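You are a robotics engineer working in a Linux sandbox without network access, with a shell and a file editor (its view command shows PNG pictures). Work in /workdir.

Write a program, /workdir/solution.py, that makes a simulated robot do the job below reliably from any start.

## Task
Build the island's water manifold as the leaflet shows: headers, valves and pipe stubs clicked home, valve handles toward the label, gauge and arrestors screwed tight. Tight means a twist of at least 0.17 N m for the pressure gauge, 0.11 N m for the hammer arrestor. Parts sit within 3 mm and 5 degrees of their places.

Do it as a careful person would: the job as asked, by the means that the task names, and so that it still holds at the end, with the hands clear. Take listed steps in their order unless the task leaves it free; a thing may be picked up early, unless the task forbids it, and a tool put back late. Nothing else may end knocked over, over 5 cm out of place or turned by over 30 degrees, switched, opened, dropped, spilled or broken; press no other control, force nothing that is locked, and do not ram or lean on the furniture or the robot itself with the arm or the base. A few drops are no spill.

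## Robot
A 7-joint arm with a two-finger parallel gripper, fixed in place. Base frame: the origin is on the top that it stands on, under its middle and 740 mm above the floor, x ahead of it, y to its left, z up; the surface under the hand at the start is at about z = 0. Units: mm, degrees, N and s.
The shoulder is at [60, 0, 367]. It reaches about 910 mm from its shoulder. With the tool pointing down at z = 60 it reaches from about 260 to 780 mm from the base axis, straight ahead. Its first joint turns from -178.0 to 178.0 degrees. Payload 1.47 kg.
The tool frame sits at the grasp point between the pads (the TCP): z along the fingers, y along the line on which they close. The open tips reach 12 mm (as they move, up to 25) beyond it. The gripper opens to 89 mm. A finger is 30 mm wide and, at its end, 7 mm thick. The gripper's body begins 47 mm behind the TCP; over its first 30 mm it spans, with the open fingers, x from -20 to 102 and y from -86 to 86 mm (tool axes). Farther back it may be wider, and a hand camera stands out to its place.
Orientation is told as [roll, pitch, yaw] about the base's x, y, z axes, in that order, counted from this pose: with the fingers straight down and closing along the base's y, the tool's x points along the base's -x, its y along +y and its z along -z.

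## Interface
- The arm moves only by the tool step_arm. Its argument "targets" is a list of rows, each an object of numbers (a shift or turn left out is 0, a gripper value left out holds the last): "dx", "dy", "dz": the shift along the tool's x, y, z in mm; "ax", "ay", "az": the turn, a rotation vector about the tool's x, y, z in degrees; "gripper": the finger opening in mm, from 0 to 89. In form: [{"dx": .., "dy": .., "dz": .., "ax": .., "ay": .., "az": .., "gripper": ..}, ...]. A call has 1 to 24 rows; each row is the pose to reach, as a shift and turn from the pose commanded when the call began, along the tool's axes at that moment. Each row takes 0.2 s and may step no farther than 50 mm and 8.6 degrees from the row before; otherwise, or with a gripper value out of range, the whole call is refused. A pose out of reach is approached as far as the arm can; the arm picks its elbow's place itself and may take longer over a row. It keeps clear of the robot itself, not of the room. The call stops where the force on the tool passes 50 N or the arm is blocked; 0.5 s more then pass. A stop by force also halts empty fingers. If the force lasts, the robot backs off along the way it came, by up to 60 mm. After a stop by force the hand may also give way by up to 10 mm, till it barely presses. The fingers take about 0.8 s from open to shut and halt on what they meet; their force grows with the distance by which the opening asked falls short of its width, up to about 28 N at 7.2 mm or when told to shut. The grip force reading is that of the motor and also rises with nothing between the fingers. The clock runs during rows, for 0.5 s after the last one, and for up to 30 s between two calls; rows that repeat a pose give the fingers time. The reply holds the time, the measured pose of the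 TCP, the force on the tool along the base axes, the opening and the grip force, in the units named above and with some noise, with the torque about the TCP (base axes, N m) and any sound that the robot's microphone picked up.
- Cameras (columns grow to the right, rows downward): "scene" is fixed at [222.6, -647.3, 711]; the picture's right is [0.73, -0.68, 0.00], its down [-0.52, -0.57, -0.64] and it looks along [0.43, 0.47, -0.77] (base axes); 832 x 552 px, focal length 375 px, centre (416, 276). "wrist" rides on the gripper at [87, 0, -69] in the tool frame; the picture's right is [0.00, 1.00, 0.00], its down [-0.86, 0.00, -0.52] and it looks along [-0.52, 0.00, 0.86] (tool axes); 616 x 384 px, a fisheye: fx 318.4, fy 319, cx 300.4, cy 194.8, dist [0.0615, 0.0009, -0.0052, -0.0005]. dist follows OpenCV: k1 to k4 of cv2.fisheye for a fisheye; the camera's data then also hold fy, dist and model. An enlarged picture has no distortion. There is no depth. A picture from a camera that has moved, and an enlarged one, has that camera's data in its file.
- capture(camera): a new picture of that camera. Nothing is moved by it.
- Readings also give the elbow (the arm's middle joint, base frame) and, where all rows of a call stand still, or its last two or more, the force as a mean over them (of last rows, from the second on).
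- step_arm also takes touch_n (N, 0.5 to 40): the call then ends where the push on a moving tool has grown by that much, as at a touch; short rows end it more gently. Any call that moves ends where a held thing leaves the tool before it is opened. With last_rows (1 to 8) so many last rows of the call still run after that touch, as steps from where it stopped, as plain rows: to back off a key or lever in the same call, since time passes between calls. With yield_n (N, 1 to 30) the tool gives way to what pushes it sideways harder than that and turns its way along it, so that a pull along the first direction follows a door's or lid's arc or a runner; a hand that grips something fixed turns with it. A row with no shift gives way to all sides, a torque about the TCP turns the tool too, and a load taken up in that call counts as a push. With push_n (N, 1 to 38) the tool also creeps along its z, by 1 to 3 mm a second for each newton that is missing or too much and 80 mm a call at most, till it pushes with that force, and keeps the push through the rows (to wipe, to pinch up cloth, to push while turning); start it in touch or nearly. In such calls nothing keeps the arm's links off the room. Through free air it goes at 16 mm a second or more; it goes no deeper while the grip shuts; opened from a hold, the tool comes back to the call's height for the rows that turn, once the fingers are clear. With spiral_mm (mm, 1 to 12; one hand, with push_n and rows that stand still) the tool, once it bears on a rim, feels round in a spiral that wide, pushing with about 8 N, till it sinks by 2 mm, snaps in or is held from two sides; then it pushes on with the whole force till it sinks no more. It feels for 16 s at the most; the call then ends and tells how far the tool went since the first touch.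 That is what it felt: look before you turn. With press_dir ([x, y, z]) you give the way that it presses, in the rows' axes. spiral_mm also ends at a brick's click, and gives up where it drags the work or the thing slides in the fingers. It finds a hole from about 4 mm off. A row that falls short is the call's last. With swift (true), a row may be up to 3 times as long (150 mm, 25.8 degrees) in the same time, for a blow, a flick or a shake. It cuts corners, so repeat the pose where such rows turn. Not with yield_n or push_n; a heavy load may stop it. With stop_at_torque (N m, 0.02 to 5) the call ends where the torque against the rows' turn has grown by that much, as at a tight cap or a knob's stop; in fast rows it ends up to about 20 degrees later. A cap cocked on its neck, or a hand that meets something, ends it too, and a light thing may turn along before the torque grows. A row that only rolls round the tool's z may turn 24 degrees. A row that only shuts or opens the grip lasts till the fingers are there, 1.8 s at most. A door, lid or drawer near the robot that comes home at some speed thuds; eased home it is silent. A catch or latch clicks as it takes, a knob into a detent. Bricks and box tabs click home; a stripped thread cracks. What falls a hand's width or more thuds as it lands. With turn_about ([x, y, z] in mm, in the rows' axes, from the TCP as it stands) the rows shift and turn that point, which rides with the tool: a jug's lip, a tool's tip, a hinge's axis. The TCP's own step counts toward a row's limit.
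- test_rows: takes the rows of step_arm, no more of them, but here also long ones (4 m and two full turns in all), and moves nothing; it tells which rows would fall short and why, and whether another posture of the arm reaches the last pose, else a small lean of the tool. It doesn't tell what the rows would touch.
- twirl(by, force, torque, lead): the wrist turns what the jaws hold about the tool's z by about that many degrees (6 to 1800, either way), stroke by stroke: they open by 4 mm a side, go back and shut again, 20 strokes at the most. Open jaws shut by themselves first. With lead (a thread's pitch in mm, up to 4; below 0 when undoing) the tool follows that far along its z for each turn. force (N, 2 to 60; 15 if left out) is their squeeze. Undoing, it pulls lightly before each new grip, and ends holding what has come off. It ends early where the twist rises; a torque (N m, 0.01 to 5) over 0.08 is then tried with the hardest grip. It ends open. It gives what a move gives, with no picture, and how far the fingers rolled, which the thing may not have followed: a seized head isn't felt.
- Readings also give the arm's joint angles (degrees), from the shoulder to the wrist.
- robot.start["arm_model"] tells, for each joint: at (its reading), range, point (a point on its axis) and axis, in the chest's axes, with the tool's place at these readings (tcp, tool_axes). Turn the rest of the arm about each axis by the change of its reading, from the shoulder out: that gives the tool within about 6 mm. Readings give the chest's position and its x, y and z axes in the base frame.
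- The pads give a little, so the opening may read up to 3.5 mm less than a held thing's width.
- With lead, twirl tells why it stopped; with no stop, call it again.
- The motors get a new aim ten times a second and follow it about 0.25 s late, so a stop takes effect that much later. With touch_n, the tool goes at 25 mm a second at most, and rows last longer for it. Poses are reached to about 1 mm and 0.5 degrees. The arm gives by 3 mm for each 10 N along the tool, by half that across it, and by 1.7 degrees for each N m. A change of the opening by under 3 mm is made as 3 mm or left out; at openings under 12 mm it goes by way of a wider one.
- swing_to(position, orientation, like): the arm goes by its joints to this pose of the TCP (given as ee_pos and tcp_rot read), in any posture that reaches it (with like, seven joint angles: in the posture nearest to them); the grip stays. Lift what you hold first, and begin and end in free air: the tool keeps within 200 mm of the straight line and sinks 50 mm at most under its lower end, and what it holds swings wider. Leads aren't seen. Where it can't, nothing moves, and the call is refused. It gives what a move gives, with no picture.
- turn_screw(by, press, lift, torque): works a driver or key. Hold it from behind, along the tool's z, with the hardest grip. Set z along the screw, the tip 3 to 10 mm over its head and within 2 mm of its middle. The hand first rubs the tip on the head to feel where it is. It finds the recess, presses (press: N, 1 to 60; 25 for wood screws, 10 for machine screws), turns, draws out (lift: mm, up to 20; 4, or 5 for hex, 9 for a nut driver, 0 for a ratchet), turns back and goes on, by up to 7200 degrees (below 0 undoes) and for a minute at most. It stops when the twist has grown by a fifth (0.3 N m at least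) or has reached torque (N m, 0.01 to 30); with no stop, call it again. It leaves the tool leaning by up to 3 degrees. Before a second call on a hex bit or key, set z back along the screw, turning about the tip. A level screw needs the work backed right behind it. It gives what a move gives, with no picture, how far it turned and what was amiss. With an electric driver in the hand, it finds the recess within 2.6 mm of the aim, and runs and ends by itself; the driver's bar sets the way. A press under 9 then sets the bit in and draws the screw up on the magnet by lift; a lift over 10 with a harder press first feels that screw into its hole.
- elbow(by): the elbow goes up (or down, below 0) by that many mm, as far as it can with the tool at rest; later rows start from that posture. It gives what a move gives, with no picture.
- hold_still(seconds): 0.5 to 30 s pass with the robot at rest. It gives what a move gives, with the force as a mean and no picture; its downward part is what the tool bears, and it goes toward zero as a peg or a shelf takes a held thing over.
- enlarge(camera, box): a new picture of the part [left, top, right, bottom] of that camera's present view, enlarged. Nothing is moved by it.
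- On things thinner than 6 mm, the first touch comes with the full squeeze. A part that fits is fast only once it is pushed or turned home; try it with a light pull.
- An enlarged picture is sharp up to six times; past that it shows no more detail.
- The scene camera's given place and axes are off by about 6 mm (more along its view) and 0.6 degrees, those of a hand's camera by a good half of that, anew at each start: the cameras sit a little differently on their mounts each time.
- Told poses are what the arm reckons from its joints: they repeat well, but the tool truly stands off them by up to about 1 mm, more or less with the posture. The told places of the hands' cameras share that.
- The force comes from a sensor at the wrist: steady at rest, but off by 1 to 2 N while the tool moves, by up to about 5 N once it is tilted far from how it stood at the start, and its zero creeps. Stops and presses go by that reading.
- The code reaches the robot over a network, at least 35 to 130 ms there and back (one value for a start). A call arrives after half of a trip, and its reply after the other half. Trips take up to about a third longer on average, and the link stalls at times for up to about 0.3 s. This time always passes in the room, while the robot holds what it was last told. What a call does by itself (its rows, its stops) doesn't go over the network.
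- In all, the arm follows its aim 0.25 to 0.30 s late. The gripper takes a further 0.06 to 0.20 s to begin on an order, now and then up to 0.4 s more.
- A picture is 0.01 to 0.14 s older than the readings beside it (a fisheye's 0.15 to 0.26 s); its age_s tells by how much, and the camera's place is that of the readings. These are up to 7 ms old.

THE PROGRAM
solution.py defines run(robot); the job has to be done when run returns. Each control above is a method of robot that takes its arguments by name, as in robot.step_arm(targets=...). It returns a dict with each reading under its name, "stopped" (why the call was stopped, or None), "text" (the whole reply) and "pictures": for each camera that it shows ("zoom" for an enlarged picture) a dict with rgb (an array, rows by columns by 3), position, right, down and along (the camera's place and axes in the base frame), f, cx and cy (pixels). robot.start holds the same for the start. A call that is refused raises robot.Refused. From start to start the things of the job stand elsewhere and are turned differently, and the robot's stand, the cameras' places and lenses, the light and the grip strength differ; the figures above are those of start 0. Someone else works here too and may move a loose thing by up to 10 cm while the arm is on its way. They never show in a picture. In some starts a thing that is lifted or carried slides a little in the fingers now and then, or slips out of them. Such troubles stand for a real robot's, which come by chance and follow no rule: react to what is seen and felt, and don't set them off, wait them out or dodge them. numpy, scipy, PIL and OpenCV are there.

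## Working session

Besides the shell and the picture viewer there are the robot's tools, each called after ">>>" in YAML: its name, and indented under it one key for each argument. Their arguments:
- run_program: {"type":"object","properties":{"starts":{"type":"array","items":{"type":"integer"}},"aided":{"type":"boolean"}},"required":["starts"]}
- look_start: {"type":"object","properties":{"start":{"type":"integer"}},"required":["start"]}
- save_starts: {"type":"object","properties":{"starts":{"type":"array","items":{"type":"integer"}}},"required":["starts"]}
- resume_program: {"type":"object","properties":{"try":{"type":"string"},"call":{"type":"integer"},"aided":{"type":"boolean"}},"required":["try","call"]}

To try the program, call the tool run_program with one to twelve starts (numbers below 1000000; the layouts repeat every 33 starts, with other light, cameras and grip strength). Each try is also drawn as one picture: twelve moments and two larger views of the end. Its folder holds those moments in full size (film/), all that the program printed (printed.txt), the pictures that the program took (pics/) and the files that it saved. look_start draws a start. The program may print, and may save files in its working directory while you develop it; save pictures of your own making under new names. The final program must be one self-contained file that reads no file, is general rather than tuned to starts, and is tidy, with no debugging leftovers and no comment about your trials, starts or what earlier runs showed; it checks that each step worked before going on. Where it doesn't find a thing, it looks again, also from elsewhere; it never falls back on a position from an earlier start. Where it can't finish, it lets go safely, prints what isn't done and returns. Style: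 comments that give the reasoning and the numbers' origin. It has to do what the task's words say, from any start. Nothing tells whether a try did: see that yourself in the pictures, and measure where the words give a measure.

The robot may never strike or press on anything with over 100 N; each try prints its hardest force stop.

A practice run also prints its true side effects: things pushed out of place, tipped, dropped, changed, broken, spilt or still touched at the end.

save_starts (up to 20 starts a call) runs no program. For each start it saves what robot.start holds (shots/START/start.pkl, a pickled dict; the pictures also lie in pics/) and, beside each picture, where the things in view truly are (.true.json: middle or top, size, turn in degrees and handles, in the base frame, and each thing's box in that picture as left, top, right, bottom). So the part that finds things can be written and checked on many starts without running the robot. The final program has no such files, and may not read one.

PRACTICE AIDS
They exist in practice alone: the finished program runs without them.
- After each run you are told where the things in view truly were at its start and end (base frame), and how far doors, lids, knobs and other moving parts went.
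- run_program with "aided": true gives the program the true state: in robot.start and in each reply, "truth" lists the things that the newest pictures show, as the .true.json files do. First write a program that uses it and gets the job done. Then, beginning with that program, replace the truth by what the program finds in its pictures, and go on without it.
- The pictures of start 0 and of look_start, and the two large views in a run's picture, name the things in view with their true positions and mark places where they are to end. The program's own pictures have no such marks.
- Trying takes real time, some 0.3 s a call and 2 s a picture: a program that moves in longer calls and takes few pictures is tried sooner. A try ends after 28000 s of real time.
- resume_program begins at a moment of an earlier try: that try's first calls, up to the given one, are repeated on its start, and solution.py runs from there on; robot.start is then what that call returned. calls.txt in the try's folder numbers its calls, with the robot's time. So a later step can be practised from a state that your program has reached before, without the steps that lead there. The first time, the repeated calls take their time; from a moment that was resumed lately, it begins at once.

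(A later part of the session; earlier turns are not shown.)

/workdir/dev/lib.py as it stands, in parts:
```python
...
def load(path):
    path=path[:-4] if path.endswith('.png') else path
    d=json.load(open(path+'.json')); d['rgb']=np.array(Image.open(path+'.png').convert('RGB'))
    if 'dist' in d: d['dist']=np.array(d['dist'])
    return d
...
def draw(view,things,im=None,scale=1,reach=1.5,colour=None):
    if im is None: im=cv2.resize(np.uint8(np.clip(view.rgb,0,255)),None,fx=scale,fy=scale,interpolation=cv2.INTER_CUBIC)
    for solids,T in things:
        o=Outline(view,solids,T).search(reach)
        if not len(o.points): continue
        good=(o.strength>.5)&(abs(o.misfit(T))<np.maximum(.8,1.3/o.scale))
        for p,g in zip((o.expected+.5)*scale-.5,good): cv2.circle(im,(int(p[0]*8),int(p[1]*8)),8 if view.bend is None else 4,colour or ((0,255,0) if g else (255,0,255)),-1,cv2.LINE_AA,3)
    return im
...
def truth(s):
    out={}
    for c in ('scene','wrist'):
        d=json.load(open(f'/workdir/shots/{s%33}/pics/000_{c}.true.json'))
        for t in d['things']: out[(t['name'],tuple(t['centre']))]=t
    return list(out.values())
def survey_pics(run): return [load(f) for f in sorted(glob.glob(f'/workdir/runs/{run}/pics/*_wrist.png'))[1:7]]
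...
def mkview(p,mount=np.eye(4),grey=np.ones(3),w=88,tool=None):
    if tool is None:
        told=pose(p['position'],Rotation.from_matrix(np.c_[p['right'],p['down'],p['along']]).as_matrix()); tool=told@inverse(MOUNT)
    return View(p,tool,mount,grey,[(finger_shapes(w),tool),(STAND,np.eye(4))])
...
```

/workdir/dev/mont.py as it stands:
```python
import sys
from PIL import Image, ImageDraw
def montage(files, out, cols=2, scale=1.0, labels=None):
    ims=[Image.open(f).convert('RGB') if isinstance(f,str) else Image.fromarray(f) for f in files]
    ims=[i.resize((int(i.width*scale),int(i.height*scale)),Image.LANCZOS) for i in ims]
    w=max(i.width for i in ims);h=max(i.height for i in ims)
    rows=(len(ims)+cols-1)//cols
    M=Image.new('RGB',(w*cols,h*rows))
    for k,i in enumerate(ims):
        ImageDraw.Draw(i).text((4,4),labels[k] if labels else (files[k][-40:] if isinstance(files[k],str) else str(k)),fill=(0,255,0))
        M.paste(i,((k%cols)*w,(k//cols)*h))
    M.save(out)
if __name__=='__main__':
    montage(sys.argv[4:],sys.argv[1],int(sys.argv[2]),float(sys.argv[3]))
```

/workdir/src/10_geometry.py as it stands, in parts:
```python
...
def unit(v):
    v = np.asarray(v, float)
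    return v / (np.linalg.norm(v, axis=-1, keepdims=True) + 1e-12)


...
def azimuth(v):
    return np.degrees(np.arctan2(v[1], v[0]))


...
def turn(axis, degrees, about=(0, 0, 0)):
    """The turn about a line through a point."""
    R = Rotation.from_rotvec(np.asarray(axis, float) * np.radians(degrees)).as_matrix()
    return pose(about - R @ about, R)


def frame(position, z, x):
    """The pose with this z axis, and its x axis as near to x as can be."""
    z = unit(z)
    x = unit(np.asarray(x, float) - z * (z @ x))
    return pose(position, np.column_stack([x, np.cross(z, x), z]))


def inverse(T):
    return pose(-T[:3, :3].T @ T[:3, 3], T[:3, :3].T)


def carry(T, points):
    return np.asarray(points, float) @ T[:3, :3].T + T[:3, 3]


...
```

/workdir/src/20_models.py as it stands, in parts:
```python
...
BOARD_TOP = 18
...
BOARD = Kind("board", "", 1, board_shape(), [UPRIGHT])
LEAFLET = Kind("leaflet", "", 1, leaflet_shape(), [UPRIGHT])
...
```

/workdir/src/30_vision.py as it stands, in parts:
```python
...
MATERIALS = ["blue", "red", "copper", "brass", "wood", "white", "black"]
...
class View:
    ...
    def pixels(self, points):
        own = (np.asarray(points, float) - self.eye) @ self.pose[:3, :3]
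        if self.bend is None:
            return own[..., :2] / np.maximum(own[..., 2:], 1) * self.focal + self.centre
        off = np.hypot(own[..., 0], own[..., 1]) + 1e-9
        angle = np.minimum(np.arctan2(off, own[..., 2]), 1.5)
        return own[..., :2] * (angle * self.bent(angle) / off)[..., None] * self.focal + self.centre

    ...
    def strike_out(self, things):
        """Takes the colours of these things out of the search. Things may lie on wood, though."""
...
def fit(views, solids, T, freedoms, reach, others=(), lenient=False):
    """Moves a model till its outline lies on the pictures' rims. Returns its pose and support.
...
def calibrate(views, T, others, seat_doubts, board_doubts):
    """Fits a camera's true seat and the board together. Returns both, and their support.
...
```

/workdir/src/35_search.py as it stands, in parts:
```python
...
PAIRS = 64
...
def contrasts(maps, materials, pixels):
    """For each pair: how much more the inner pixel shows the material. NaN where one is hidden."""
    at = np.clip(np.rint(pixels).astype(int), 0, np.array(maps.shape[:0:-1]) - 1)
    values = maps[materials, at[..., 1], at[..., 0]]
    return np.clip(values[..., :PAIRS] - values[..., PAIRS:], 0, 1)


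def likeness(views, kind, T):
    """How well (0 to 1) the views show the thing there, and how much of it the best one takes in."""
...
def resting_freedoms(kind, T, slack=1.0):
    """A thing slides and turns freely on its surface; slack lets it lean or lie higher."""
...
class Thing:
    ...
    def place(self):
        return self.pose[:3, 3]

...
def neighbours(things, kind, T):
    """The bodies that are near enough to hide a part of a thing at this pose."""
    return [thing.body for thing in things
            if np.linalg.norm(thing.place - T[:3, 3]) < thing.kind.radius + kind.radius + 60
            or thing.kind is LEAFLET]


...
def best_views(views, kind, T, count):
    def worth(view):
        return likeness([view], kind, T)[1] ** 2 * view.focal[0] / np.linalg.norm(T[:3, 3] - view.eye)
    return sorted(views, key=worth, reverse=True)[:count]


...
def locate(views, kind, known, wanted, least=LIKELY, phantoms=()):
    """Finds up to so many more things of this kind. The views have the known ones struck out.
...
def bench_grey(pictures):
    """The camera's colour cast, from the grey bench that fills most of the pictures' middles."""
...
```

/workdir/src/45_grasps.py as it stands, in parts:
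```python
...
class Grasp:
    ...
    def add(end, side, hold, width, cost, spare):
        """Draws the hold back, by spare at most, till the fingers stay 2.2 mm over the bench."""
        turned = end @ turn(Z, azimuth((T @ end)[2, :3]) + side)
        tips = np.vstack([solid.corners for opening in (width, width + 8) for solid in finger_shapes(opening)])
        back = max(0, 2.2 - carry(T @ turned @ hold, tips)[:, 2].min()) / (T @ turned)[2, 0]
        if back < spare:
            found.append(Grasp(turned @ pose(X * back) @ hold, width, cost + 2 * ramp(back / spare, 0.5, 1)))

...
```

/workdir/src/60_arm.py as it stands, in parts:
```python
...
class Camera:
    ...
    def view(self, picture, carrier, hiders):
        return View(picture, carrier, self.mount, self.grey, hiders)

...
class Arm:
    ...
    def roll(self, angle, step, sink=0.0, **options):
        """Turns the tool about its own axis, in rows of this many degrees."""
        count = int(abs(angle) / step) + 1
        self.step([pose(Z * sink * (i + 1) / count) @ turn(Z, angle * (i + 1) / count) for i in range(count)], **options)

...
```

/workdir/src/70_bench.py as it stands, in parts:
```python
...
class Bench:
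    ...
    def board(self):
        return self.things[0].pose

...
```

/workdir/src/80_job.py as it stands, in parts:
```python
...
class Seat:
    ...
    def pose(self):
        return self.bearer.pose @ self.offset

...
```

```bash
cd /workdir && cat src/20_models.py; cat dev/lib.py; ls dev
```

```text
# ---------------------------------------------------------------------------------------------
# The shapes of the things, measured from close pictures (mm)
# ---------------------------------------------------------------------------------------------

# Board frame: origin in the middle of its top, x along the headers toward their caps, y away from
# the ISLAND WATER label. The leaflet has the cold (blue) header next to that label, both brass
# inlets at the COLD and HOT tags, and the gauge on the cold header's outer port.
BOARD_TOP = 18
ROW = {"blue": -40.4, "red": 60.1}
CLIPS = {"blue": (-88, 96), "red": (-14, 96)}
PORTS = {"blue": (-123, -53), "red": (-53,)}
SPIGOTS = {"blue": (5, 65, 125), "red": (65, 125)}
HEADER_MIDDLE = {"blue": -6, "red": 31}
HEADER_LENGTH = {"blue": 308, "red": 236}
CLIP_FLOOR = 3
TUBE_HEIGHT = 21  # of a header's axis over the foot of its collars
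PORT_TOP, SPIGOT_TOP = 30, 41  # over that axis


def board_shape():
    solids = [box("wood", (-180, 180), (-108, 108), (-BOARD_TOP, 0)),
              box("white", (-75.3, 75.5), (-104, -79.8), (0, 0.3)),
              box("blue", (-138.3, -93), (-101.9, -81.9), (0, 0.3)),
              box("red", (-134, -89), (50.1, 70.1), (0, 0.3))]
    wall = ((27, 0), (27, 24), (23.5, 24), (20.5, 18), (20.5, 0))
    for colour, y in ROW.items():
        for x in CLIPS[colour]:
            ends = (x - 13.4, x + 13.4)
            solids.append(box("black", ends, (y - 27, y + 27), (0, 9.5)))
            solids += [Solid("black", [(end, y + side * b, h) for end in ends for b, h in wall])
                       for side in (-1, 1)]
    return solids


def header_shape(colour):
    """Origin on the tube's axis at half its length; x toward the cap, z along the spigots."""
    half, middle = HEADER_LENGTH[colour] / 2, HEADER_MIDDLE[colour]
    solids = [lathe("copper", [(12.6 - half, 14.2), (half - 10, 14.2)], axis=X),
              lathe("copper", [(half - 10, 15.2), (half, 15.2)], axis=X),
              lathe("brass", [(-half, 11), (12.6 - half, 11)], axis=X)]
    solids += [box(colour, (x - middle - 7.7, x - middle + 7.7), (-19.8, 19.8), (-TUBE_HEIGHT, 18.5))
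               for x in CLIPS[colour]]
    solids += [lathe("brass", [(8, 11.8), (PORT_TOP, 11.8)], (x - middle, 0, 0)) for x in PORTS[colour]]
    for x in SPIGOTS[colour]:
        foot = (x - middle, 0, 0)
        solids += [lathe("copper", [(8, 11), (19, 11), (22, 8)], foot),
                   lathe("copper", [(22, 7.9), (SPIGOT_TOP - 1.5, 7.9), (SPIGOT_TOP, 7)], foot)]
    return solids


def valve_shape(colour):
    """Origin in the middle; z along the bore, x toward the handle."""
    cuff = np.array([(8.3, 12), (9.8, 13.15), (28.8, 13.15), (30, 12.2)])
    return [lathe(colour, cuff), lathe(colour, cuff * [-1, 1]),
            lathe("brass", [(-8.3, 11.4), (0, 12.3), (8.3, 11.4)]),
            lathe("brass", [(9, 3.9), (18.5, 3.9)], axis=X, sides=8),
            lathe(colour, [(-14, 2.6), (-12, 4.8), (12, 4.8), (14, 2.6)], (23, 0, 0), Y, sides=8)]


def stub_shape(colour):
    """Origin in the middle; z along the pipe."""
    return [lathe(colour, [(-40, 8), (40, 8)])]


def arrestor_shape():
    """Origin in the middle; the thread is at the lower end of z."""
    return [lathe("copper", [(-29, 9), (-24, 12.5), (41, 12.5), (47, 10), (49, 6)]),
            lathe("brass", [(-38, 9.6), (-29, 9.6)]),
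            lathe("brass", [(-49, 5), (-47.5, 6.4), (-38, 6.4)])]


def gauge_shape():
    """Origin in the middle; the thread is at the lower end of z, the dial at the upper."""
    return [lathe("black", [(1.5, 25), (20, 25)]),
            lathe("plain", [(20, 25.4), (25, 25.4)]),
            lathe("white", [(25, 25.4), (25.5, 25.4)]),
            lathe("brass", [(-6.3, 5.6), (1.5, 5.6)]),
            lathe("brass", [(-14.8, 9), (-6.3, 9)]),
            lathe("brass", [(-25.5, 5), (-24, 6.3), (-14.8, 6.3)])]


def leaflet_shape():
    """Origin under the middle of the sheet's lower edge; y toward the struts behind it."""
    return [Solid("white", [(x, y + d, z) for x in (-210, 210) for y, z in ((0, 0), (146, 265))
                            for d in (0, 3)]),
            box("white", (-210, 210), (0, 193), (0, 2)),
            Solid("plain", [(x, y, z) for x in (-130, 130) for y, z in ((6, 2), (120, 205), (190, 2))])]


class Kind:
    """A kind of thing: its shape, how many there are, and the ways in which it can rest.

    A rest is its pose on a surface at z = 0, up to a shift on that surface and a turn about z.
    """

    def __init__(self, name, colour, count, solids, tips, rare_tips=(), foot=0):
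        self.name, self.colour, self.count, self.solids = name, colour, count, solids
        self.corners = np.vstack([solid.corners for solid in solids])
        self.radius = np.linalg.norm(np.ptp(self.corners, axis=0)) / 2
        self.spacing = np.clip(self.radius / 40, 3, 6)
        self.round = name in ("gauge", "arrestor", "stub")  # turning it about its z changes nothing
        # Its ends look alike, but only the lower one, as it is laid out, grips in its seat.
        self.two_ended = name in ("valve", "stub")
        self.rests = [self.resting(tip, foot) for tip in tips] + [self.resting(tip) for tip in rare_tips]
        self.usual = len(tips)
        # The rests in which it may be set down on the way.
        perches = {"header": tips, "gauge": [LYING, UPRIGHT], "stub": [UPRIGHT, LYING],
                   "valve": [tips[0], tips[0] @ END_OVER_END]}
        self.perches = [self.resting(tip) for tip in perches.get(name, tips[:1])]

    def __str__(self):
        return f"{self.colour} {self.name}".strip()

    def resting(self, tip, foot=0):
        return shifted(tip, Z * (foot - carry(tip, self.corners)[:, 2].min()))

    def points(self):
        return np.vstack([solid.surface(self.spacing) for solid in self.solids])


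UPRIGHT, LYING = np.eye(4), turn(X, 90)
END_OVER_END = turn(X, 180)  # leaves a valve or a stub looking as it did
BOARD = Kind("board", "", 1, board_shape(), [UPRIGHT])
LEAFLET = Kind("leaflet", "", 1, leaflet_shape(), [UPRIGHT])
PIPE_HOLDER = Kind("pipe holder", "", 1, [box("wood", (-125, 125), (-25, 25), (0, 30))], [UPRIGHT])
GAUGE_HOLDER = Kind("gauge holder", "", 1, [box("wood", (-100, 100), (-22, 22), (0, 24))], [UPRIGHT])
# The gauge stands on its stem, lies on its dial, leans on stem and rim, or stands on its rim.
GAUGE = Kind("gauge", "", 1, gauge_shape(), [UPRIGHT, turn(X, 180)], [turn(X, 54.5), LYING])
ARRESTOR = Kind("arrestor", "", 2, arrestor_shape(), [LYING, UPRIGHT])
HEADERS, VALVES, STUBS = {}, {}, {}
for _colour, _places in SPIGOTS.items():
    HEADERS[_colour] = Kind("header", _colour, 1, header_shape(_colour), [UPRIGHT, LYING, turn(X, -90)])
    # A valve rolls till the end of its handle's bar meets the bench, 3 degrees short of level.
    VALVES[_colour] = Kind("valve", _colour, len(_places), valve_shape(_colour),
                           [turn(Y, -3) @ LYING, UPRIGHT])
    # The floor of the holder's holes is 8 mm over the bench.
    STUBS[_colour] = Kind("stub", _colour, len(_places), stub_shape(_colour), [UPRIGHT],
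                          [LYING, UPRIGHT], foot=8)
# Large things come first, since they hide, or look in part like, the small ones.
KINDS = [BOARD, LEAFLET, *HEADERS.values(), PIPE_HOLDER, GAUGE_HOLDER, *VALVES.values(),
         *STUBS.values(), ARRESTOR, GAUGE]


def fingertip(width):
    """How far the tips reach past the TCP: they ride on 55 mm links, 12 mm out when fully open."""
    return np.sqrt(55 ** 2 - (width / 2 - 9) ** 2) - 30


@functools.cache
def finger_shapes(width):
    """Both fingers and their links in the tool frame, at this opening."""
    inner, tip = width / 2, fingertip(width)
    swing = np.arcsin((inner - 9) / 55) + np.radians(25.5)
    knuckle = (35 + 57 * np.sin(swing), -91 + 57 * np.cos(swing))
    profiles = [[(inner, tip), (inner + 7, tip), (inner + 7, tip - 8), (inner, tip - 8)],
                [(inner, tip - 8), (inner + 11, tip - 8), (inner + 14, tip - 40), (inner, tip - 40)],
                [(inner + 2, tip - 40), (inner + 17, tip - 37), (inner + 33, tip - 56), knuckle,
                 (knuckle[0], knuckle[1] - 12), (42, -98), (12, -76)]]
    return [Solid("plain", [(x, side * y, z) for x in (-15, 15) for y, z in profile])
            for profile in profiles for side in (-1, 1)]


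# The gripper's body, its flange with the cable's plug, the box on its back, the camera on its arm.
HAND_BODY = [Solid("plain", [(sx * x, sy * y, z) for sx in (-1, 1) for sy in (-1, 1)
                             for x, y, z in ((22, 40, -47), (30, 51, -80), (37, 51, -150))]),
             box("plain", (-42, 42), (-58, 42), (-190, -150)),
             box("plain", (-56, -30), (-30, 30), (-122, -78)),
             Solid("plain", [(x, y, z) for y in (-24, 24) for x, z in (
                 (66, -78), (103, -55), (119, -82), (82, -106), (30, -160), (30, -135))])]
CAMERA = frame((87, 0, -69), (-0.517, 0, 0.856), Y)
# The robot's own stand: plate, post under it, column and the pole at its back.
PLATE = box("plain", (-137, 137.5), (-131.5, 215.5), (68, 103))
STAND = [PLATE, lathe("plain", [(0, 92), (68, 92)]), lathe("plain", [(103, 66), (440, 66)], (60, 0, 0)),
         lathe("plain", [(103, 36), (900, 36)], (-100, 170, 0))]
import sys,glob,json,pickle,os
sys.path.insert(0,'/workdir/dev')
import numpy as np
from PIL import Image
from mont import montage
np.set_printoptions(precision=2,suppress=True,linewidth=170)
for _f in sorted(glob.glob('/workdir/src/*.py')):
    exec(compile(open(_f).read(),_f,'exec'))
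def load(path):
    path=path[:-4] if path.endswith('.png') else path
    d=json.load(open(path+'.json')); d['rgb']=np.array(Image.open(path+'.png').convert('RGB'))
    if 'dist' in d: d['dist']=np.array(d['dist'])
    return d
def fixpose(f): return pose(f[:3],Rotation.from_rotvec(f[3:6],degrees=True).as_matrix())
def draw(view,things,im=None,scale=1,reach=1.5,colour=None):
    if im is None: im=cv2.resize(np.uint8(np.clip(view.rgb,0,255)),None,fx=scale,fy=scale,interpolation=cv2.INTER_CUBIC)
    for solids,T in things:
        o=Outline(view,solids,T).search(reach)
        if not len(o.points): continue
        good=(o.strength>.5)&(abs(o.misfit(T))<np.maximum(.8,1.3/o.scale))
        for p,g in zip((o.expected+.5)*scale-.5,good): cv2.circle(im,(int(p[0]*8),int(p[1]*8)),8 if view.bend is None else 4,colour or ((0,255,0) if g else (255,0,255)),-1,cv2.LINE_AA,3)
    return im
def ortho(s,O,U,V,ur,vr,sc,grid=10):
    u=np.arange(ur[0],ur[1],1/sc);v=np.arange(vr[1],vr[0],-1/sc)
    P=np.array(O)+u[None,:,None]*np.array(U)+v[:,None,None]*np.array(V)
    m=s.pixels(P).astype(np.float32); im=np.uint8(np.clip(cv2.remap(s.rgb,m[...,0],m[...,1],cv2.INTER_CUBIC),0,255))
    if grid:
        o=im.copy()
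        for g in np.arange(np.ceil(ur[0]/grid)*grid,ur[1],grid): x=int(round((g-ur[0])*sc)); cv2.line(o,(x,0),(x,len(v)),(0,255,0),1)
        for g in np.arange(np.ceil(vr[0]/grid)*grid,vr[1],grid): y=int(round((vr[1]-g)*sc)); cv2.line(o,(0,y),(len(u),y),(0,255,0),1)
        im=cv2.addWeighted(im,.7,o,.3,0); k=max(1,int(np.ceil(35/(grid*sc))))*grid
        for g in np.arange(np.ceil(ur[0]/k)*k,ur[1],k): cv2.putText(im,f'{g:.0f}',(int((g-ur[0])*sc)+1,len(v)-3),0,.4,(255,255,0))
        for g in np.arange(np.ceil(vr[0]/k)*k,vr[1],k): cv2.putText(im,f'{g:.0f}',(1,int((vr[1]-g)*sc)-1),0,.4,(255,255,0))
    return im
def shapefit(views,build,par,place,pp,doubts=None,reaches=(4,3,2,1.5,1.5),mountfree=False,log=True):
    """fit shape parameters (dict) and pose parameters (array; place(pp)->T, may set view poses)"""
    from scipy.optimize import least_squares
    keys=list(par); x0=np.r_[[par[k] for k in keys],pp]; x=x0.copy(); n=len(keys)
    for r in reaches:
        S=build(dict(zip(keys,x[:n]))); T=place(x[n:])
        os_=[Outline(v,S,T).search(r) for v in views]
        C=np.vstack([s.corners for s in S]); D=[]
        for i in range(n):
            y=x[:n].copy(); y[i]+=.01; D.append((np.vstack([s.corners for s in build(dict(zip(keys,y)))])-C)/.01)
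        D=np.array(D); own=np.concatenate([[i]*len(s.corners) for i,s in enumerate(S)]); col=np.array([S[i].colour for i in own])
        M=[]
        for o in os_:
            m=np.zeros((n,len(o.points),3))
            for j,p in enumerate(o.points):
                best=(9,)
                for i,s in enumerate(S):
                    if s.colour!=o.palette[j] or abs((s.planes[:,:3]@p+s.planes[:,3]).max())>.05: continue
                    idx=np.where(own==i)[0]; d=C[idx]-p; L=np.linalg.norm(d,axis=1)+1e-9; c=(d/L[:,None])@(d/L[:,None]).T
                    a,b=np.unravel_index(c.argmin(),c.shape)
                    if c[a,b]<best[0]: best=(c[a,b],idx[a],idx[b],L[b]/(L[a]+L[b]))
                if len(best)>1: m[:,j]=D[:,best[1]]*best[3]+D[:,best[2]]*(1-best[3])
            M.append(m)
        base=[o.points.copy() for o in os_]; xb=x.copy()
        def res(y):
            T=place(y[n:]); out=[]
            for o,b,m in zip(os_,base,M):
                o.points=b+np.tensordot(y[:n]-xb[:n],m,1); out.append(o.misfit(T)*np.sqrt(o.weights*o.strength*np.minimum(1,o.scale/2)))
            return np.concatenate(out+[(y-x0)*.03])
        s=least_squares(res,x,loss='cauchy',f_scale=r/6); x=s.x
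    print({k:round(float(v),2) for k,v in zip(keys,x[:n])},x[n:],'support',round(support(os_,place(x[n:])),2),'med',np.median(abs(s.fun[s.fun!=0])).round(3))
    return build(dict(zip(keys,x[:n]))),place(x[n:]),x[n:]
def truth(s):
    out={}
    for c in ('scene','wrist'):
        d=json.load(open(f'/workdir/shots/{s%33}/pics/000_{c}.true.json'))
        for t in d['things']: out[(t['name'],tuple(t['centre']))]=t
    return list(out.values())
def survey_pics(run): return [load(f) for f in sorted(glob.glob(f'/workdir/runs/{run}/pics/*_wrist.png'))[1:7]]
MOUNT=pose([87,0,-69],np.c_[[0,1,0],[-.856,0,-.517],[-.517,0,.856]])
def mkview(p,mount=np.eye(4),grey=np.ones(3),w=88,tool=None):
    if tool is None:
        told=pose(p['position'],Rotation.from_matrix(np.c_[p['right'],p['down'],p['along']]).as_matrix()); tool=told@inverse(MOUNT)
    return View(p,tool,mount,grey,[(finger_shapes(w),tool),(STAND,np.eye(4))])
COL={'blue':(60,110,255),'red':(230,40,40),'copper':(200,110,60),'brass':(220,190,60),'wood':(190,160,110),'white':(240,240,240),'black':(20,20,20),'plain':(150,150,150)}
def topdown(things,extra=(),x=(-150,850),y=(-900,800),sc=0.45,title=''):
    im=np.full((int((x[1]-x[0])*sc),int((y[1]-y[0])*sc),3),100,np.uint8)
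    S=[(s.colour,carry(T,s.corners)) for solids,T in [t.body for t in things]+[(STAND[:3],np.eye(4))]+list(extra) for s in solids]
    for c,P in sorted(S,key=lambda e:e[1][:,2].max()):
        h=cv2.convexHull(np.int32(np.c_[(y[1]-P[:,1]),(x[1]-P[:,0])]*sc*16)); cv2.fillConvexPoly(im,h,COL[c],cv2.LINE_AA,4)
    cv2.putText(im,title,(5,15),0,.5,(255,255,0)); return im
def rested(t):
    if t.kind is not BOARD:
        R=max(t.kind.rests,key=lambda R:R[2,:3]@t.pose[2,:3]); a=np.argmin(abs(R[2,:3])); t.pose=pose([*t.place[:2],0])@turn(Z,azimuth(t.pose[:3,a])-azimuth(R[:3,a]))@R
    return t
def layout(r): return [rested(Thing(KINDS[i],T)) for i,T in pickle.load(open(f'/tmp/k{r}.pkl','rb'))]
def records(run):
    out=[]; f=open(f'/workdir/runs/{run}/fits.pkl','rb')
    while True:
        try: out.append(pickle.load(f))
        except EOFError: return out
@functools.cache
def _index(run): return [(p[:-5],json.load(open(p))) for p in sorted(glob.glob(f'/workdir/runs/{run}/pics/*.json')) if 'true' not in p]
def views_of(run,r):
    V=[]
    for pos,along,f,chk,carrier,(cam,tool,w,q) in r['views']:
        C=[e[0] for e in _index(run) if np.linalg.norm(np.array(e[1]['position'])-pos)<.15 and abs(e[1]['f']-f)<.2 and np.abs(np.array(e[1]['along'])-along).max()<2e-4]
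        for p in C:
            d=load(p)
            if int(d['rgb'][::16,::16].sum())==chk: break
        if cam=='wrist': H=[(finger_shapes(w)+HAND_BODY[:1],tool),(STAND,np.eye(4))]
        else:
            _,fa,wr=forward(q)[:,0]; H=[(finger_shapes(w)+HAND_BODY,tool),(FOREARM_SHAPE,fa),(WRIST_SHAPE,wr),(STAND,np.eye(4))]
        V.append(View(d,carrier,*r['cams'][cam],H)); V[-1].name=os.path.basename(p)
        if cam=='scene' and r['tag']=='hold' and r.get('drift') is not None: V[-1].pose=shifted(V[-1].pose,r['drift'])
    return V
TN={'header':'header','valve':'valve','stub':'stub','arrestor':'arrestor','gauge':'gauge'}
def true_of(r):
    k=KINDS[r['kind']]; C=[t for t in r['truth'] or [] if k.name in t['name']]
    return min(C,key=lambda t:np.linalg.norm(t['centre']-r['T'][:3,3])) if C else None
def box_middle(k,T): return carry(T,(k.corners.min(0)+k.corners.max(0))/2)
def others_of(r): return [(KINDS[i].solids,T) for i,T in r['others']]
def overlay(view,solids,T,others=(),reach=1.5):
    im=np.uint8(np.clip(view.rgb,0,255)).copy(); o=Outline(view,solids,T,others).search(reach)
    if len(o.points):
        good=(o.strength>.5)&(abs(o.misfit(T))<np.maximum(.8,1.3/o.scale))
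        for p,g in zip(o.expected,good): cv2.circle(im,(int(p[0]*8),int(p[1]*8)),12 if view.bend is None else 5,(0,255,0) if g else (255,0,255),-1,cv2.LINE_AA,3)
    return im
def states(run): return sorted((float(os.path.basename(f)[6:-4]),f) for f in glob.glob(f'/workdir/runs/{run}/state_*.pkl'))
def state(run,t):
    d=pickle.load(open([f for a,f in states(run) if a<=t][-1],'rb')); things=[]
    for i,T,b,c in d['things']: things.append(Thing(KINDS[i],T,b)); things[-1].clicked=c
    return things
base0.py
build.py
cal0.py
core0.py
det.py
edit.py
exp.sh
fix0.npy
fix0b.npy
hold.py
holds.py
ins.py
kin0.py
lg
lib.py
mont.py
near.py
plan0.py
py
rig.py
sb
show.py
vis0.py
```

```bash
cd /workdir && export OMP_NUM_THREADS=1 OPENBLAS_NUM_THREADS=1 && ls runs | tr '\n' ' ' | cut -c1-3000; echo; cat > /tmp/lf0.py <<'E'
from lib import *
for s in range(33):
    T=truth(s); b=[t for t in T if 'board' in t['name'].lower() or 'panel' in t['name'].lower()]; l=[t for t in T if 'leaflet' in t['name'].lower()]
    if s==0: print([t['name'] for t in T], l, b)
    if b and l:
        b,l=b[0],l[0]; d=np.array(l['centre'])-b['centre']; a=b.get('turn',b.get('yaw',0))
        print(s,np.array(b['centre']),a,np.array(l['centre']),l.get('turn',l.get('yaw')),l['size'])
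E
dev/py /tmp/lf0.py
```

```text
002_start1 004_start0 005_start0 006_start0 007_start100 007_start101 007_start102 007_start103 007_start106 007_start108 007_start109 007_start111 007_start116 007_start119 007_start120 007_start121 008_start0 009_start0 010_start0 011_start0 012_start0 013_start0 014_start0 015_start0 016_start0 017_start0 018_start0 019_start0 020_start0 021_start0 022_start0 023_start0 024_start0 025_start0 026_start0 027_start0 028_start0 029_start0 030_start0 031_start0 031_start2 031_start5 031_start7 032_start1 032_start2 032_start3 032_start7 033_start1 033_start12 033_start17 033_start3 033_start5 033_start7 034_start1 034_start12 034_start17 034_start3 034_start4 034_start9 035_start1 035_start10 035_start11 035_start2 035_start6 035_start8 036_start13 036_start14 036_start15 036_start16 036_start18 036_start19 

['cold header', 'hot header', 'hammer arrestor', 'hammer arrestor', 'pressure gauge', 'blue valve', 'blue valve', 'blue valve', 'red valve', 'red valve', 'blue pipe stub', 'blue pipe stub', 'blue pipe stub', 'red pipe stub', 'red pipe stub', 'gauge holder'] [] []
```

```bash
cd /workdir && export OMP_NUM_THREADS=1 OPENBLAS_NUM_THREADS=1 && cat > /tmp/lf0.py <<'E'
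from lib import *
import glob
seen=set()
for f in sorted(glob.glob('/workdir/runs/03[1-6]*/things.pkl')):
    D=pickle.load(open(f,'rb')); B=D[0][1]; L=[T for i,T in D if i==1]
    s=f.split('/')[-2]
    if L and s.split('_')[1] not in seen:
        seen.add(s.split('_')[1]); o=inverse(B)@L[0]; print(s,B[:2,3].round(),round(azimuth(B[:3,0])),o[:3,3].round(),round(azimuth(o[:3,0])))
for f in sorted(glob.glob('/tmp/k*.pkl')):
    try:
        D=pickle.load(open(f,'rb')); B=D[0][1]; L=[T for i,T in D if i==1]; o=inverse(B)@L[0]; print(f,B[:2,3].round(),round(azimuth(B[:3,0])),o[:3,3].round(),round(azimuth(o[:3,0])))
    except Exception as e: pass
E
dev/py /tmp/lf0.py; cat dev/det.py | head -40; head -c 1500 runs/036_start13/log.txt
```

```text
031_start0 [ 255. -111.] -90 [ 16. 212. -18.] 0
031_start5 [256. -60.] -90 [-17. 227. -18.] 0
031_start7 [294.  69.] -45 [  7. 229. -18.] 0
032_start1 [254. -60.] -90 [ 53. 226. -18.] 0
032_start2 [255.  41.] -90 [ 19. 225. -15.] 0
032_start3 [ 257. -209.] -90 [ 17. 179. -18.] -6
033_start12 [ 254. -259.] -90 [ 49. 218. -18.] 0
033_start17 [ 255. -159.] -90 [ 37. 221. -17.] 3
034_start4 [ 257. -159.] -90 [ 10. 224. -17.] 0
034_start9 [ 254. -162.] -90 [-11. 229. -17.] 1
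035_start10 [257. -60.] -90 [ 10. 223. -18.] 0
035_start11 [ 254. -210.] -90 [ 11. 223. -18.] 0
035_start6 [ 255. -160.] -90 [-105.  199.  -17.] 0
035_start8 [ 255. -162.] -90 [-72. 209. -17.] -3
036_start15 [ 257. -161.] -90 [  7. 220. -18.] -3
036_start16 [257.  41.] -90 [ -5. 217. -18.] -4
036_start18 [ 253. -111.] -90 [ 11. 222. -18.] 0
/tmp/k100.pkl [255. -60.] -90 [ 55. 228. -17.] 0
/tmp/k101.pkl [257.  41.] -90 [ 21. 226. -17.] 1
/tmp/k102.pkl [ 256. -212.] -90 [ 15. 180. -17.] -6
/tmp/k103.pkl [ 255. -162.] -90 [ 12. 225. -17.] 0
/tmp/k108.pkl [ 256. -161.] -90 [ -9. 231. -17.] 1
/tmp/k109.pkl [256. -62.] -90 [ 11. 224. -17.] 0
/tmp/k111.pkl [ 255. -263.] -90 [ 48. 221. -17.] 0
/tmp/k116.pkl [ 255. -161.] -90 [ 38. 223. -17.] 4
/tmp/k119.pkl [ 257. -214.] -90 [  9. 225. -18.] 0
from lib import *
import time,lib
V_=len(sys.argv)<4
for r in sys.argv[1:]:
    P=survey_pics('007_start'+r); g=bench_grey([p['rgb'] for p in P]); V=[mkview(p,grey=g) for p in P]
    print('==',r,g); known=[]; t0=time.time(); TR=truth(int(r))
    for k in KINDS:
        L=[]; lib.note=lambda *a: L.append(a[2:])
        t=time.time(); f=locate(V,k,known,k.count); known+=f
        if k is BOARD:
            f[0].pose,m,met=calibrate(best_views(V,k,f[0].pose,4),f[0].pose,[]); [v.correct(m) for v in V]; print('cal',m[:3,3],rotation_vector(m)*10,round(met,2),f[0].place,azimuth(f[0].pose[:3,0]).round(2)); continue
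        fm=lambda L:' '.join(f"({p[0]:.0f},{p[1]:.0f},{p[2]:.0f}|{z[2]:.1f}|{a:.2f},{b:.2f})" for p,z,a,b in L)
        acc=[l for l in L if any(np.allclose(l[0],x.place) for x in f)]; rej=[l for l in L if not any(np.linalg.norm(l[0]-x.place)<x.kind.radius*.6 for x in f) and l[2]+l[3]>1.0 and 'holder' not in k.name]
        if V_: print(k,len(f),'/',k.count,f'{time.time()-t:.1f}s',fm(L))
        elif len(f)<k.count or rej or min(l[2]+l[3] for l in acc)<1.25: print(k,len(f),'/',k.count,fm(acc),'REJ',fm(rej or L[:2]*(len(f)<k.count)))
    print(f'{time.time()-t0:.0f}s')
    pickle.dump([(KINDS.index(t.kind),t.pose) for t in known],open(f'/tmp/k{r}.pkl','wb'))
    Image.fromarray(np.vstack([np.hstack([draw(v,[t.body for t in known],colour=(0,255,0)) for v in V[i:i+3]]) for i in (0,3)])).save(f'/tmp/m{r}.png')
board candidate [ 251.4 -113.7   17.6] [-0. -0.  1.] 0.86 0.94
board candidate [ 280.7 -113.8   17.9] [-0. -0.  1.] 0.27 0.36
board candidate [273.5 -13.   18. ] [-0. -0.  1.] 0.14 0.36
calibrated 0.80 [ 5.7 -5.1 -1.2] [-3.5  1.2  0.6] [ 255.9 -110.6   17.5]
leaflet candidate [497.4 -67.3  -0.5] [-0. -0.  1.] 0.10 0.47
leaflet candidate [ 526.3 -132.8   -0.5] [ 0. -0.  1.] 0.15 0.47
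leaflet candidate [493.7  -9.8  -0.6] [-0. -0.  1.] 0.11 0.47
leaflet candidate [ 497.1 -126.5   -0.4] [ 0. -0.  1.] 0.26 0.41
leaflet candidate [ 518.  -168.9   -0.4] [0. 0. 1.] 0.17 0.51
leaflet candidate [ 507.4 -216.4   -0.5] [-0. -0.  1.] 0.17 0.41
leaflet candidate [ 542.3 -154.    -0.5] [0. 0. 1.] 0.13 0.45
leaflet candidate [478.1  30.8  -0.2] [0. 0. 1.] 0.45 0.39
leaflet candidate [528.1   2.3  -0.4] [-0.  0.  1.] 0.09 0.36
found leaflet 0 of 1
blue header candidate [322.9 150.1  20.8] [-0.  0.  1.] 0.76 0.89
blue header candidate [322.8 148.9  19.8] [ 0. -1.  0.] 0.52 0.63
blue header candidate [322.8 151.   19.8] [-0.  1. -0.] 0.47 0.50
found blue header 1 of 1 [323. 150.  21.]
red header candidate [237.6 220.7  20.6] [0. 0. 1.] 0.71 0.91
red header candidate [237.5 219.4  19.6] [-0.1 -1.   0. ] 0.53 0.78
red header candidate [237.7 221.5  19.6] [ 0.1  1.  -0. ] 0.51 0.74
found red header 1 of 1 [238. 221.  21.]
pipe holder candidate [ 255.8 -519.5    1.4] [0. 0. 1.] 0.88 0.93
pipe holder candidate [ 287.7 -520.7    1.3] [0. 0. 1.] 0.69 0.73
pipe holder candidate [321.5 309.8   0. ] [0.
```

```bash
cd /workdir && export OMP_NUM_THREADS=1 OPENBLAS_NUM_THREADS=1 && cat > /tmp/lf1.py <<'E'
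from lib import *
rows=[]
for r in ('036_start13','036_start14'):
    P=survey_pics(r)
    rows.append(np.hstack([cv2.resize(p['rgb'],None,fx=.8,fy=.8,interpolation=cv2.INTER_AREA) for p in P[:3]]))
    rows.append(np.hstack([cv2.resize(p['rgb'],None,fx=.8,fy=.8,interpolation=cv2.INTER_AREA) for p in P[3:]]))
Image.fromarray(np.vstack(rows)).save('/tmp/a.png')
E
dev/py /tmp/lf1.py && echo ok
```

```text
ok
```

View /tmp/a.png

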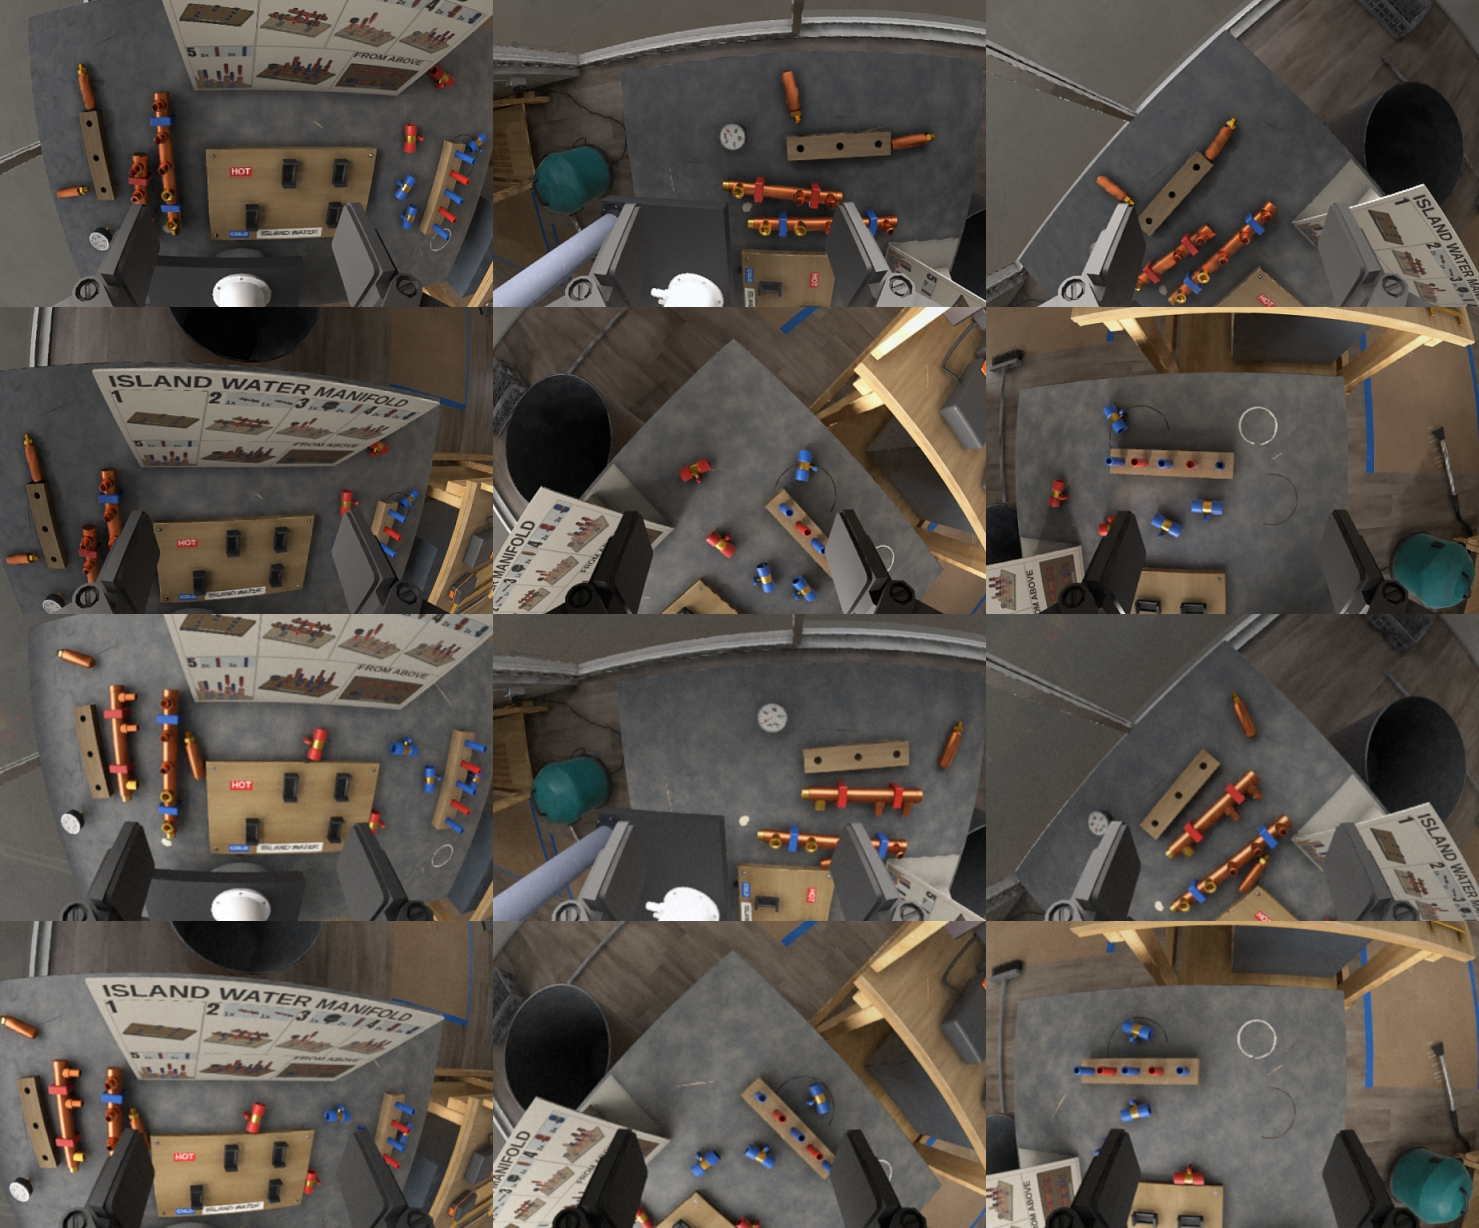

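```bash
cd /workdir && export OMP_NUM_THREADS=1 OPENBLAS_NUM_THREADS=1 && cat > /tmp/lf2.py <<'E'
from lib import *
import time,re
def leaflet_candidates(views, board):
    sheet = np.array([(-210, 0, 0), (210, 0, 0), (210, 146, 265), (-210, 146, 265)])
    sides = np.roll(sheet, -1, 0) - sheet
    rim = (sheet + np.linspace(0.04, 0.96, PAIRS // 4)[:, None, None] * sides).reshape(-1, 3)
    inward = np.tile(7 * unit(np.roll(sides, -1, 0)), (PAIRS // 4, 1))
    own = np.vstack([rim + inward, rim - inward])
    places = carry(board, np.stack(np.meshgrid(np.arange(-240, 241, 10), np.arange(120, 341, 10), [-BOARD_TOP]), -1).reshape(-1, 3))
    found = []
    for yaw in azimuth(board[:3, 0]) + np.arange(-30, 31, 2):
        points = places[:, None] + carry(turn(Z, yaw), own)
        scores = sum(np.nan_to_num(contrasts(view.maps, MATERIALS.index("white"), view.pixels(points))).mean(1) for view in views)
        found += [(scores[k], pose(places[k]) @ turn(Z, yaw)) for k in scores.argsort()[-30:]]
    return sorted(found,key=lambda e:-e[0])
for r in sys.argv[1:]:
    P=survey_pics(r); g=bench_grey([p['rgb'] for p in P]); V=[mkview(p,grey=g) for p in P]
    b=locate(V[:1],BOARD,[],1) or locate(V,BOARD,[],1)
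    B,m,met=calibrate(V,frame((*b[0].place[:2],18),Z,b[0].pose[:3,0]),[],(3.5,.35),(10,10,.3,3))
    b[0].pose=B
    for v in V: v.strike_out(b)
    t=time.time(); C=leaflet_candidates(V,B); t=time.time()-t
    T=C[0][1]; F,met=fit(best_views(V,LEAFLET,T,3),LEAFLET.solids,T,resting_freedoms(LEAFLET,T),max(6,LEAFLET.radius/12),neighbours(b,LEAFLET,T))
    nxt=next((s for s,P in C if np.linalg.norm(P[:3,3]-T[:3,3])>50),0)
    o=inverse(B)@F; print(r,f'{t:.1f}s best {C[0][0]:.2f} next {nxt:.2f} met {met:.2f} like {likeness(V,LEAFLET,F)[0]:.2f}',o[:3,3].round(),round(azimuth(o[:3,0])),'moved',np.linalg.norm((F-T)[:3,3]).round(),flush=True)
E
(dev/py /tmp/lf2.py 036_start13 036_start14 036_start15 036_start16 036_start18 036_start19 035_start1 035_start2 035_start6 035_start8 035_start10 035_start11 > /tmp/o1.txt 2>&1 &
dev/py /tmp/lf2.py 034_start12 034_start17 034_start3 034_start4 034_start9 033_start5 033_start7 031_start0 007_start119 007_start120 007_start121 007_start106 > /tmp/o2.txt 2>&1; wait); cat /tmp/o1.txt /tmp/o2.txt
```

```text
036_start13 1.5s best 1.69 next 1.00 met 0.84 like 0.50 [ 10. 222. -18.] 0 moved 8.0
036_start14 1.6s best 1.67 next 1.04 met 0.81 like 0.51 [ 10. 223. -18.] 0 moved 3.0
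036_start15 1.5s best 2.29 next 1.23 met 0.79 like 0.59 [  8. 220. -17.] -3 moved 8.0
036_start16 1.3s best 2.00 next 1.06 met 0.76 like 0.45 [ -6. 216. -18.] -4 moved 5.0
036_start18 1.4s best 1.72 next 1.08 met 0.81 like 0.52 [ 10. 223. -18.] 0 moved 7.0
036_start19 1.3s best 1.89 next 1.01 met 0.76 like 0.36 [ -7. 157. -18.] -5 moved 4.0
035_start1 1.4s best 1.65 next 1.04 met 0.77 like 0.47 [ 52. 226. -18.] 0 moved 4.0
035_start2 1.4s best 1.82 next 1.11 met 0.67 like 0.45 [ 18. 225. -18.] 0 moved 5.0
035_start6 1.5s best 2.34 next 1.15 met 0.82 like 0.63 [-106.  198.  -18.] 1 moved 5.0
035_start8 1.4s best 1.99 next 0.96 met 0.80 like 0.51 [-73. 209. -18.] -3 moved 3.0
035_start10 1.6s best 1.76 next 1.06 met 0.85 like 0.53 [  8. 222. -18.] 0 moved 3.0
035_start11 1.5s best 1.97 next 1.12 met 0.85 like 0.47 [ 10. 223. -17.] 0 moved 7.0
034_start12 1.6s best 1.71 next 1.06 met 0.80 like 0.54 [ 48. 220. -18.] 0 moved 2.0
034_start17 1.5s best 2.12 next 1.16 met 0.70 like 0.45 [ 37. 220. -17.] 4 moved 7.0
034_start3 1.5s best 2.26 next 1.49 met 0.86 like 0.49 [ 18. 178. -18.] -6 moved 3.0
034_start4 1.4s best 2.21 next 1.25 met 0.70 like 0.56 [ 11. 225. -17.] 0 moved 5.0
034_start9 1.4s best 2.39 next 1.36 met 0.87 like 0.52 [ -9. 229. -17.] 1 moved 1.0
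033_start5 1.4s best 1.92 next 1.04 met 0.88 like 0.57 [-18. 227. -18.] 0 moved 4.0
033_start7 1.5s best 1.72 next 1.03 met 0.71 like 0.51 [  7. 229. -18.] 0 moved 7.0
031_start0 1.5s best 1.79 next 0.95 met 0.79 like 0.50 [ 16. 213. -18.] 0 moved 9.0
007_start119 1.3s best 1.75 next 1.20 met 0.63 like 0.51 [  9. 225. -18.] 0 moved 5.0
007_start120 1.4s best 1.92 next 1.14 met 0.61 like 0.47 [ 11. 225. -18.] 0 moved 5.0
007_start121 1.4s best 0.45 next 0.44 met 0.04 like 0.33 [-59. 110. -18.] 14 moved 15.0
007_start106 1.6s best 2.03 next 1.24 met 0.57 like 0.51 [  7. 230. -17.] 0 moved 7.0
```

```bash
cd /workdir && export OMP_NUM_THREADS=1 OPENBLAS_NUM_THREADS=1 && cat > /tmp/lf1.py <<'E'
from lib import *
ims=[cv2.resize(np.array(Image.open(f'/workdir/shots/{s}/pics/000_scene.png').convert('RGB'))[0:420,130:730],None,fx=.62,fy=.62,interpolation=cv2.INTER_AREA) for s in [0,19,20,21,22,23,24,25,26,27,28,29,30,31,32,7]]
for im,s in zip(ims,[0,19,20,21,22,23,24,25,26,27,28,29,30,31,32,7]): cv2.putText(im,str(s),(5,20),0,.7,(255,255,0),2)
Image.fromarray(np.vstack([np.hstack(ims[i:i+4]) for i in range(0,16,4)])).save('/tmp/a.png')
E
dev/py /tmp/lf1.py && echo ok
```

```text
ok
```

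View /tmp/a.png

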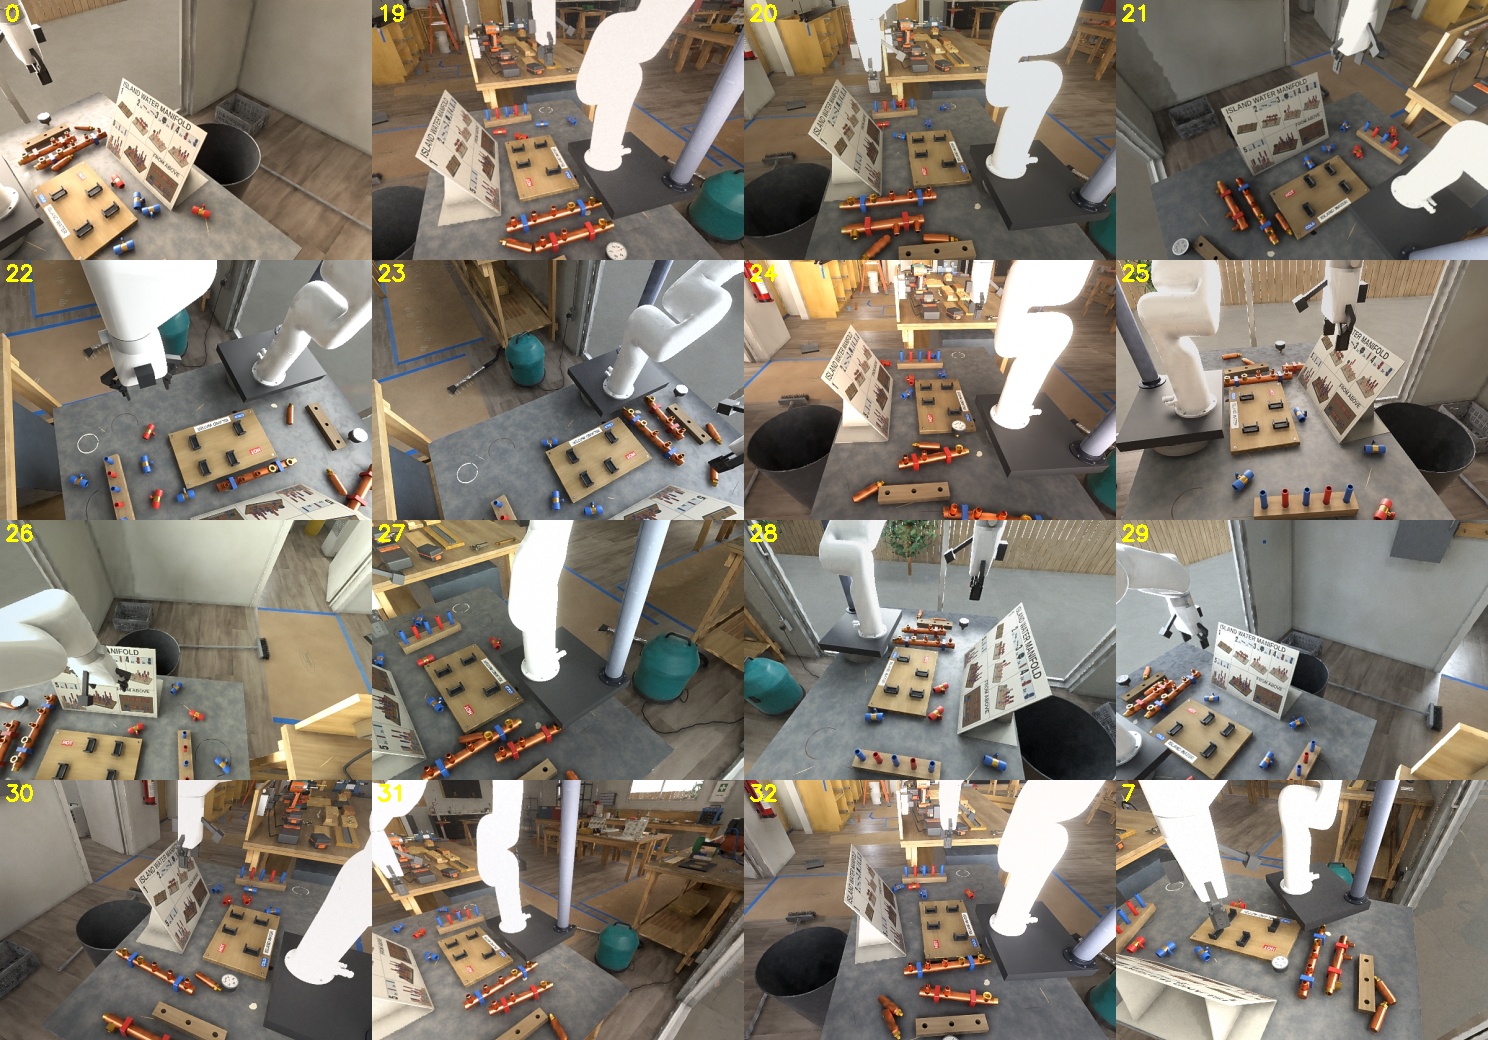

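```bash
cd /workdir && export OMP_NUM_THREADS=1 OPENBLAS_NUM_THREADS=1 && cat > /tmp/lf1.py <<'E'
from lib import *
import lib
lib.note=lambda *a,**k: print(*a)
P=survey_pics('007_start121'); g=bench_grey([p['rgb'] for p in P]); V=[mkview(p,grey=g) for p in P]
print(g)
b=locate(V[:1],BOARD,[],1); print([(x.place,azimuth(x.pose[:3,0])) for x in b])
rows=[np.hstack([cv2.resize(draw(v,[x.body for x in b]),None,fx=.8,fy=.8,interpolation=cv2.INTER_AREA) for v in V[i:i+3]]) for i in (0,3)]
Image.fromarray(np.vstack(rows)).save('/tmp/a.png')
E
dev/py /tmp/lf1.py && echo ok
```

```text
[1. 1. 1.]
board candidate [ 285.7 -153.8   18. ] [-0. -0.  1.] 0.48 0.73
board candidate [ 270.4 -148.4   18. ] [-0.  0.  1.] 0.28 0.73
board candidate [ 263.9 -145.2   18. ] [0. 0. 1.] 0.2 0.68
board candidate [ 279.2 -104.4   18. ] [-0.  0.  1.] 0.17 0.41
board candidate [ 220.6 -255.    18. ] [-0.  0.  1.] 0.09 0.34
board candidate [ 284.8 -360.4   18. ] [ 0. -0.  1.] 0.16 0.41
board candidate [ 291.4 -412.1   18. ] [ 0. -0.  1.] 0.08 0.24
board candidate [ 222.1 -219.8   18. ] [ 0. -0.  1.] 0.09 0.23
board candidate [ 149.1 -169.2   18. ] [-0.  0.  1.] 0.14 0.35
[(array([ 285.7, -153.8,   18. ]), np.float64(91.047541508246))]
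ok
```

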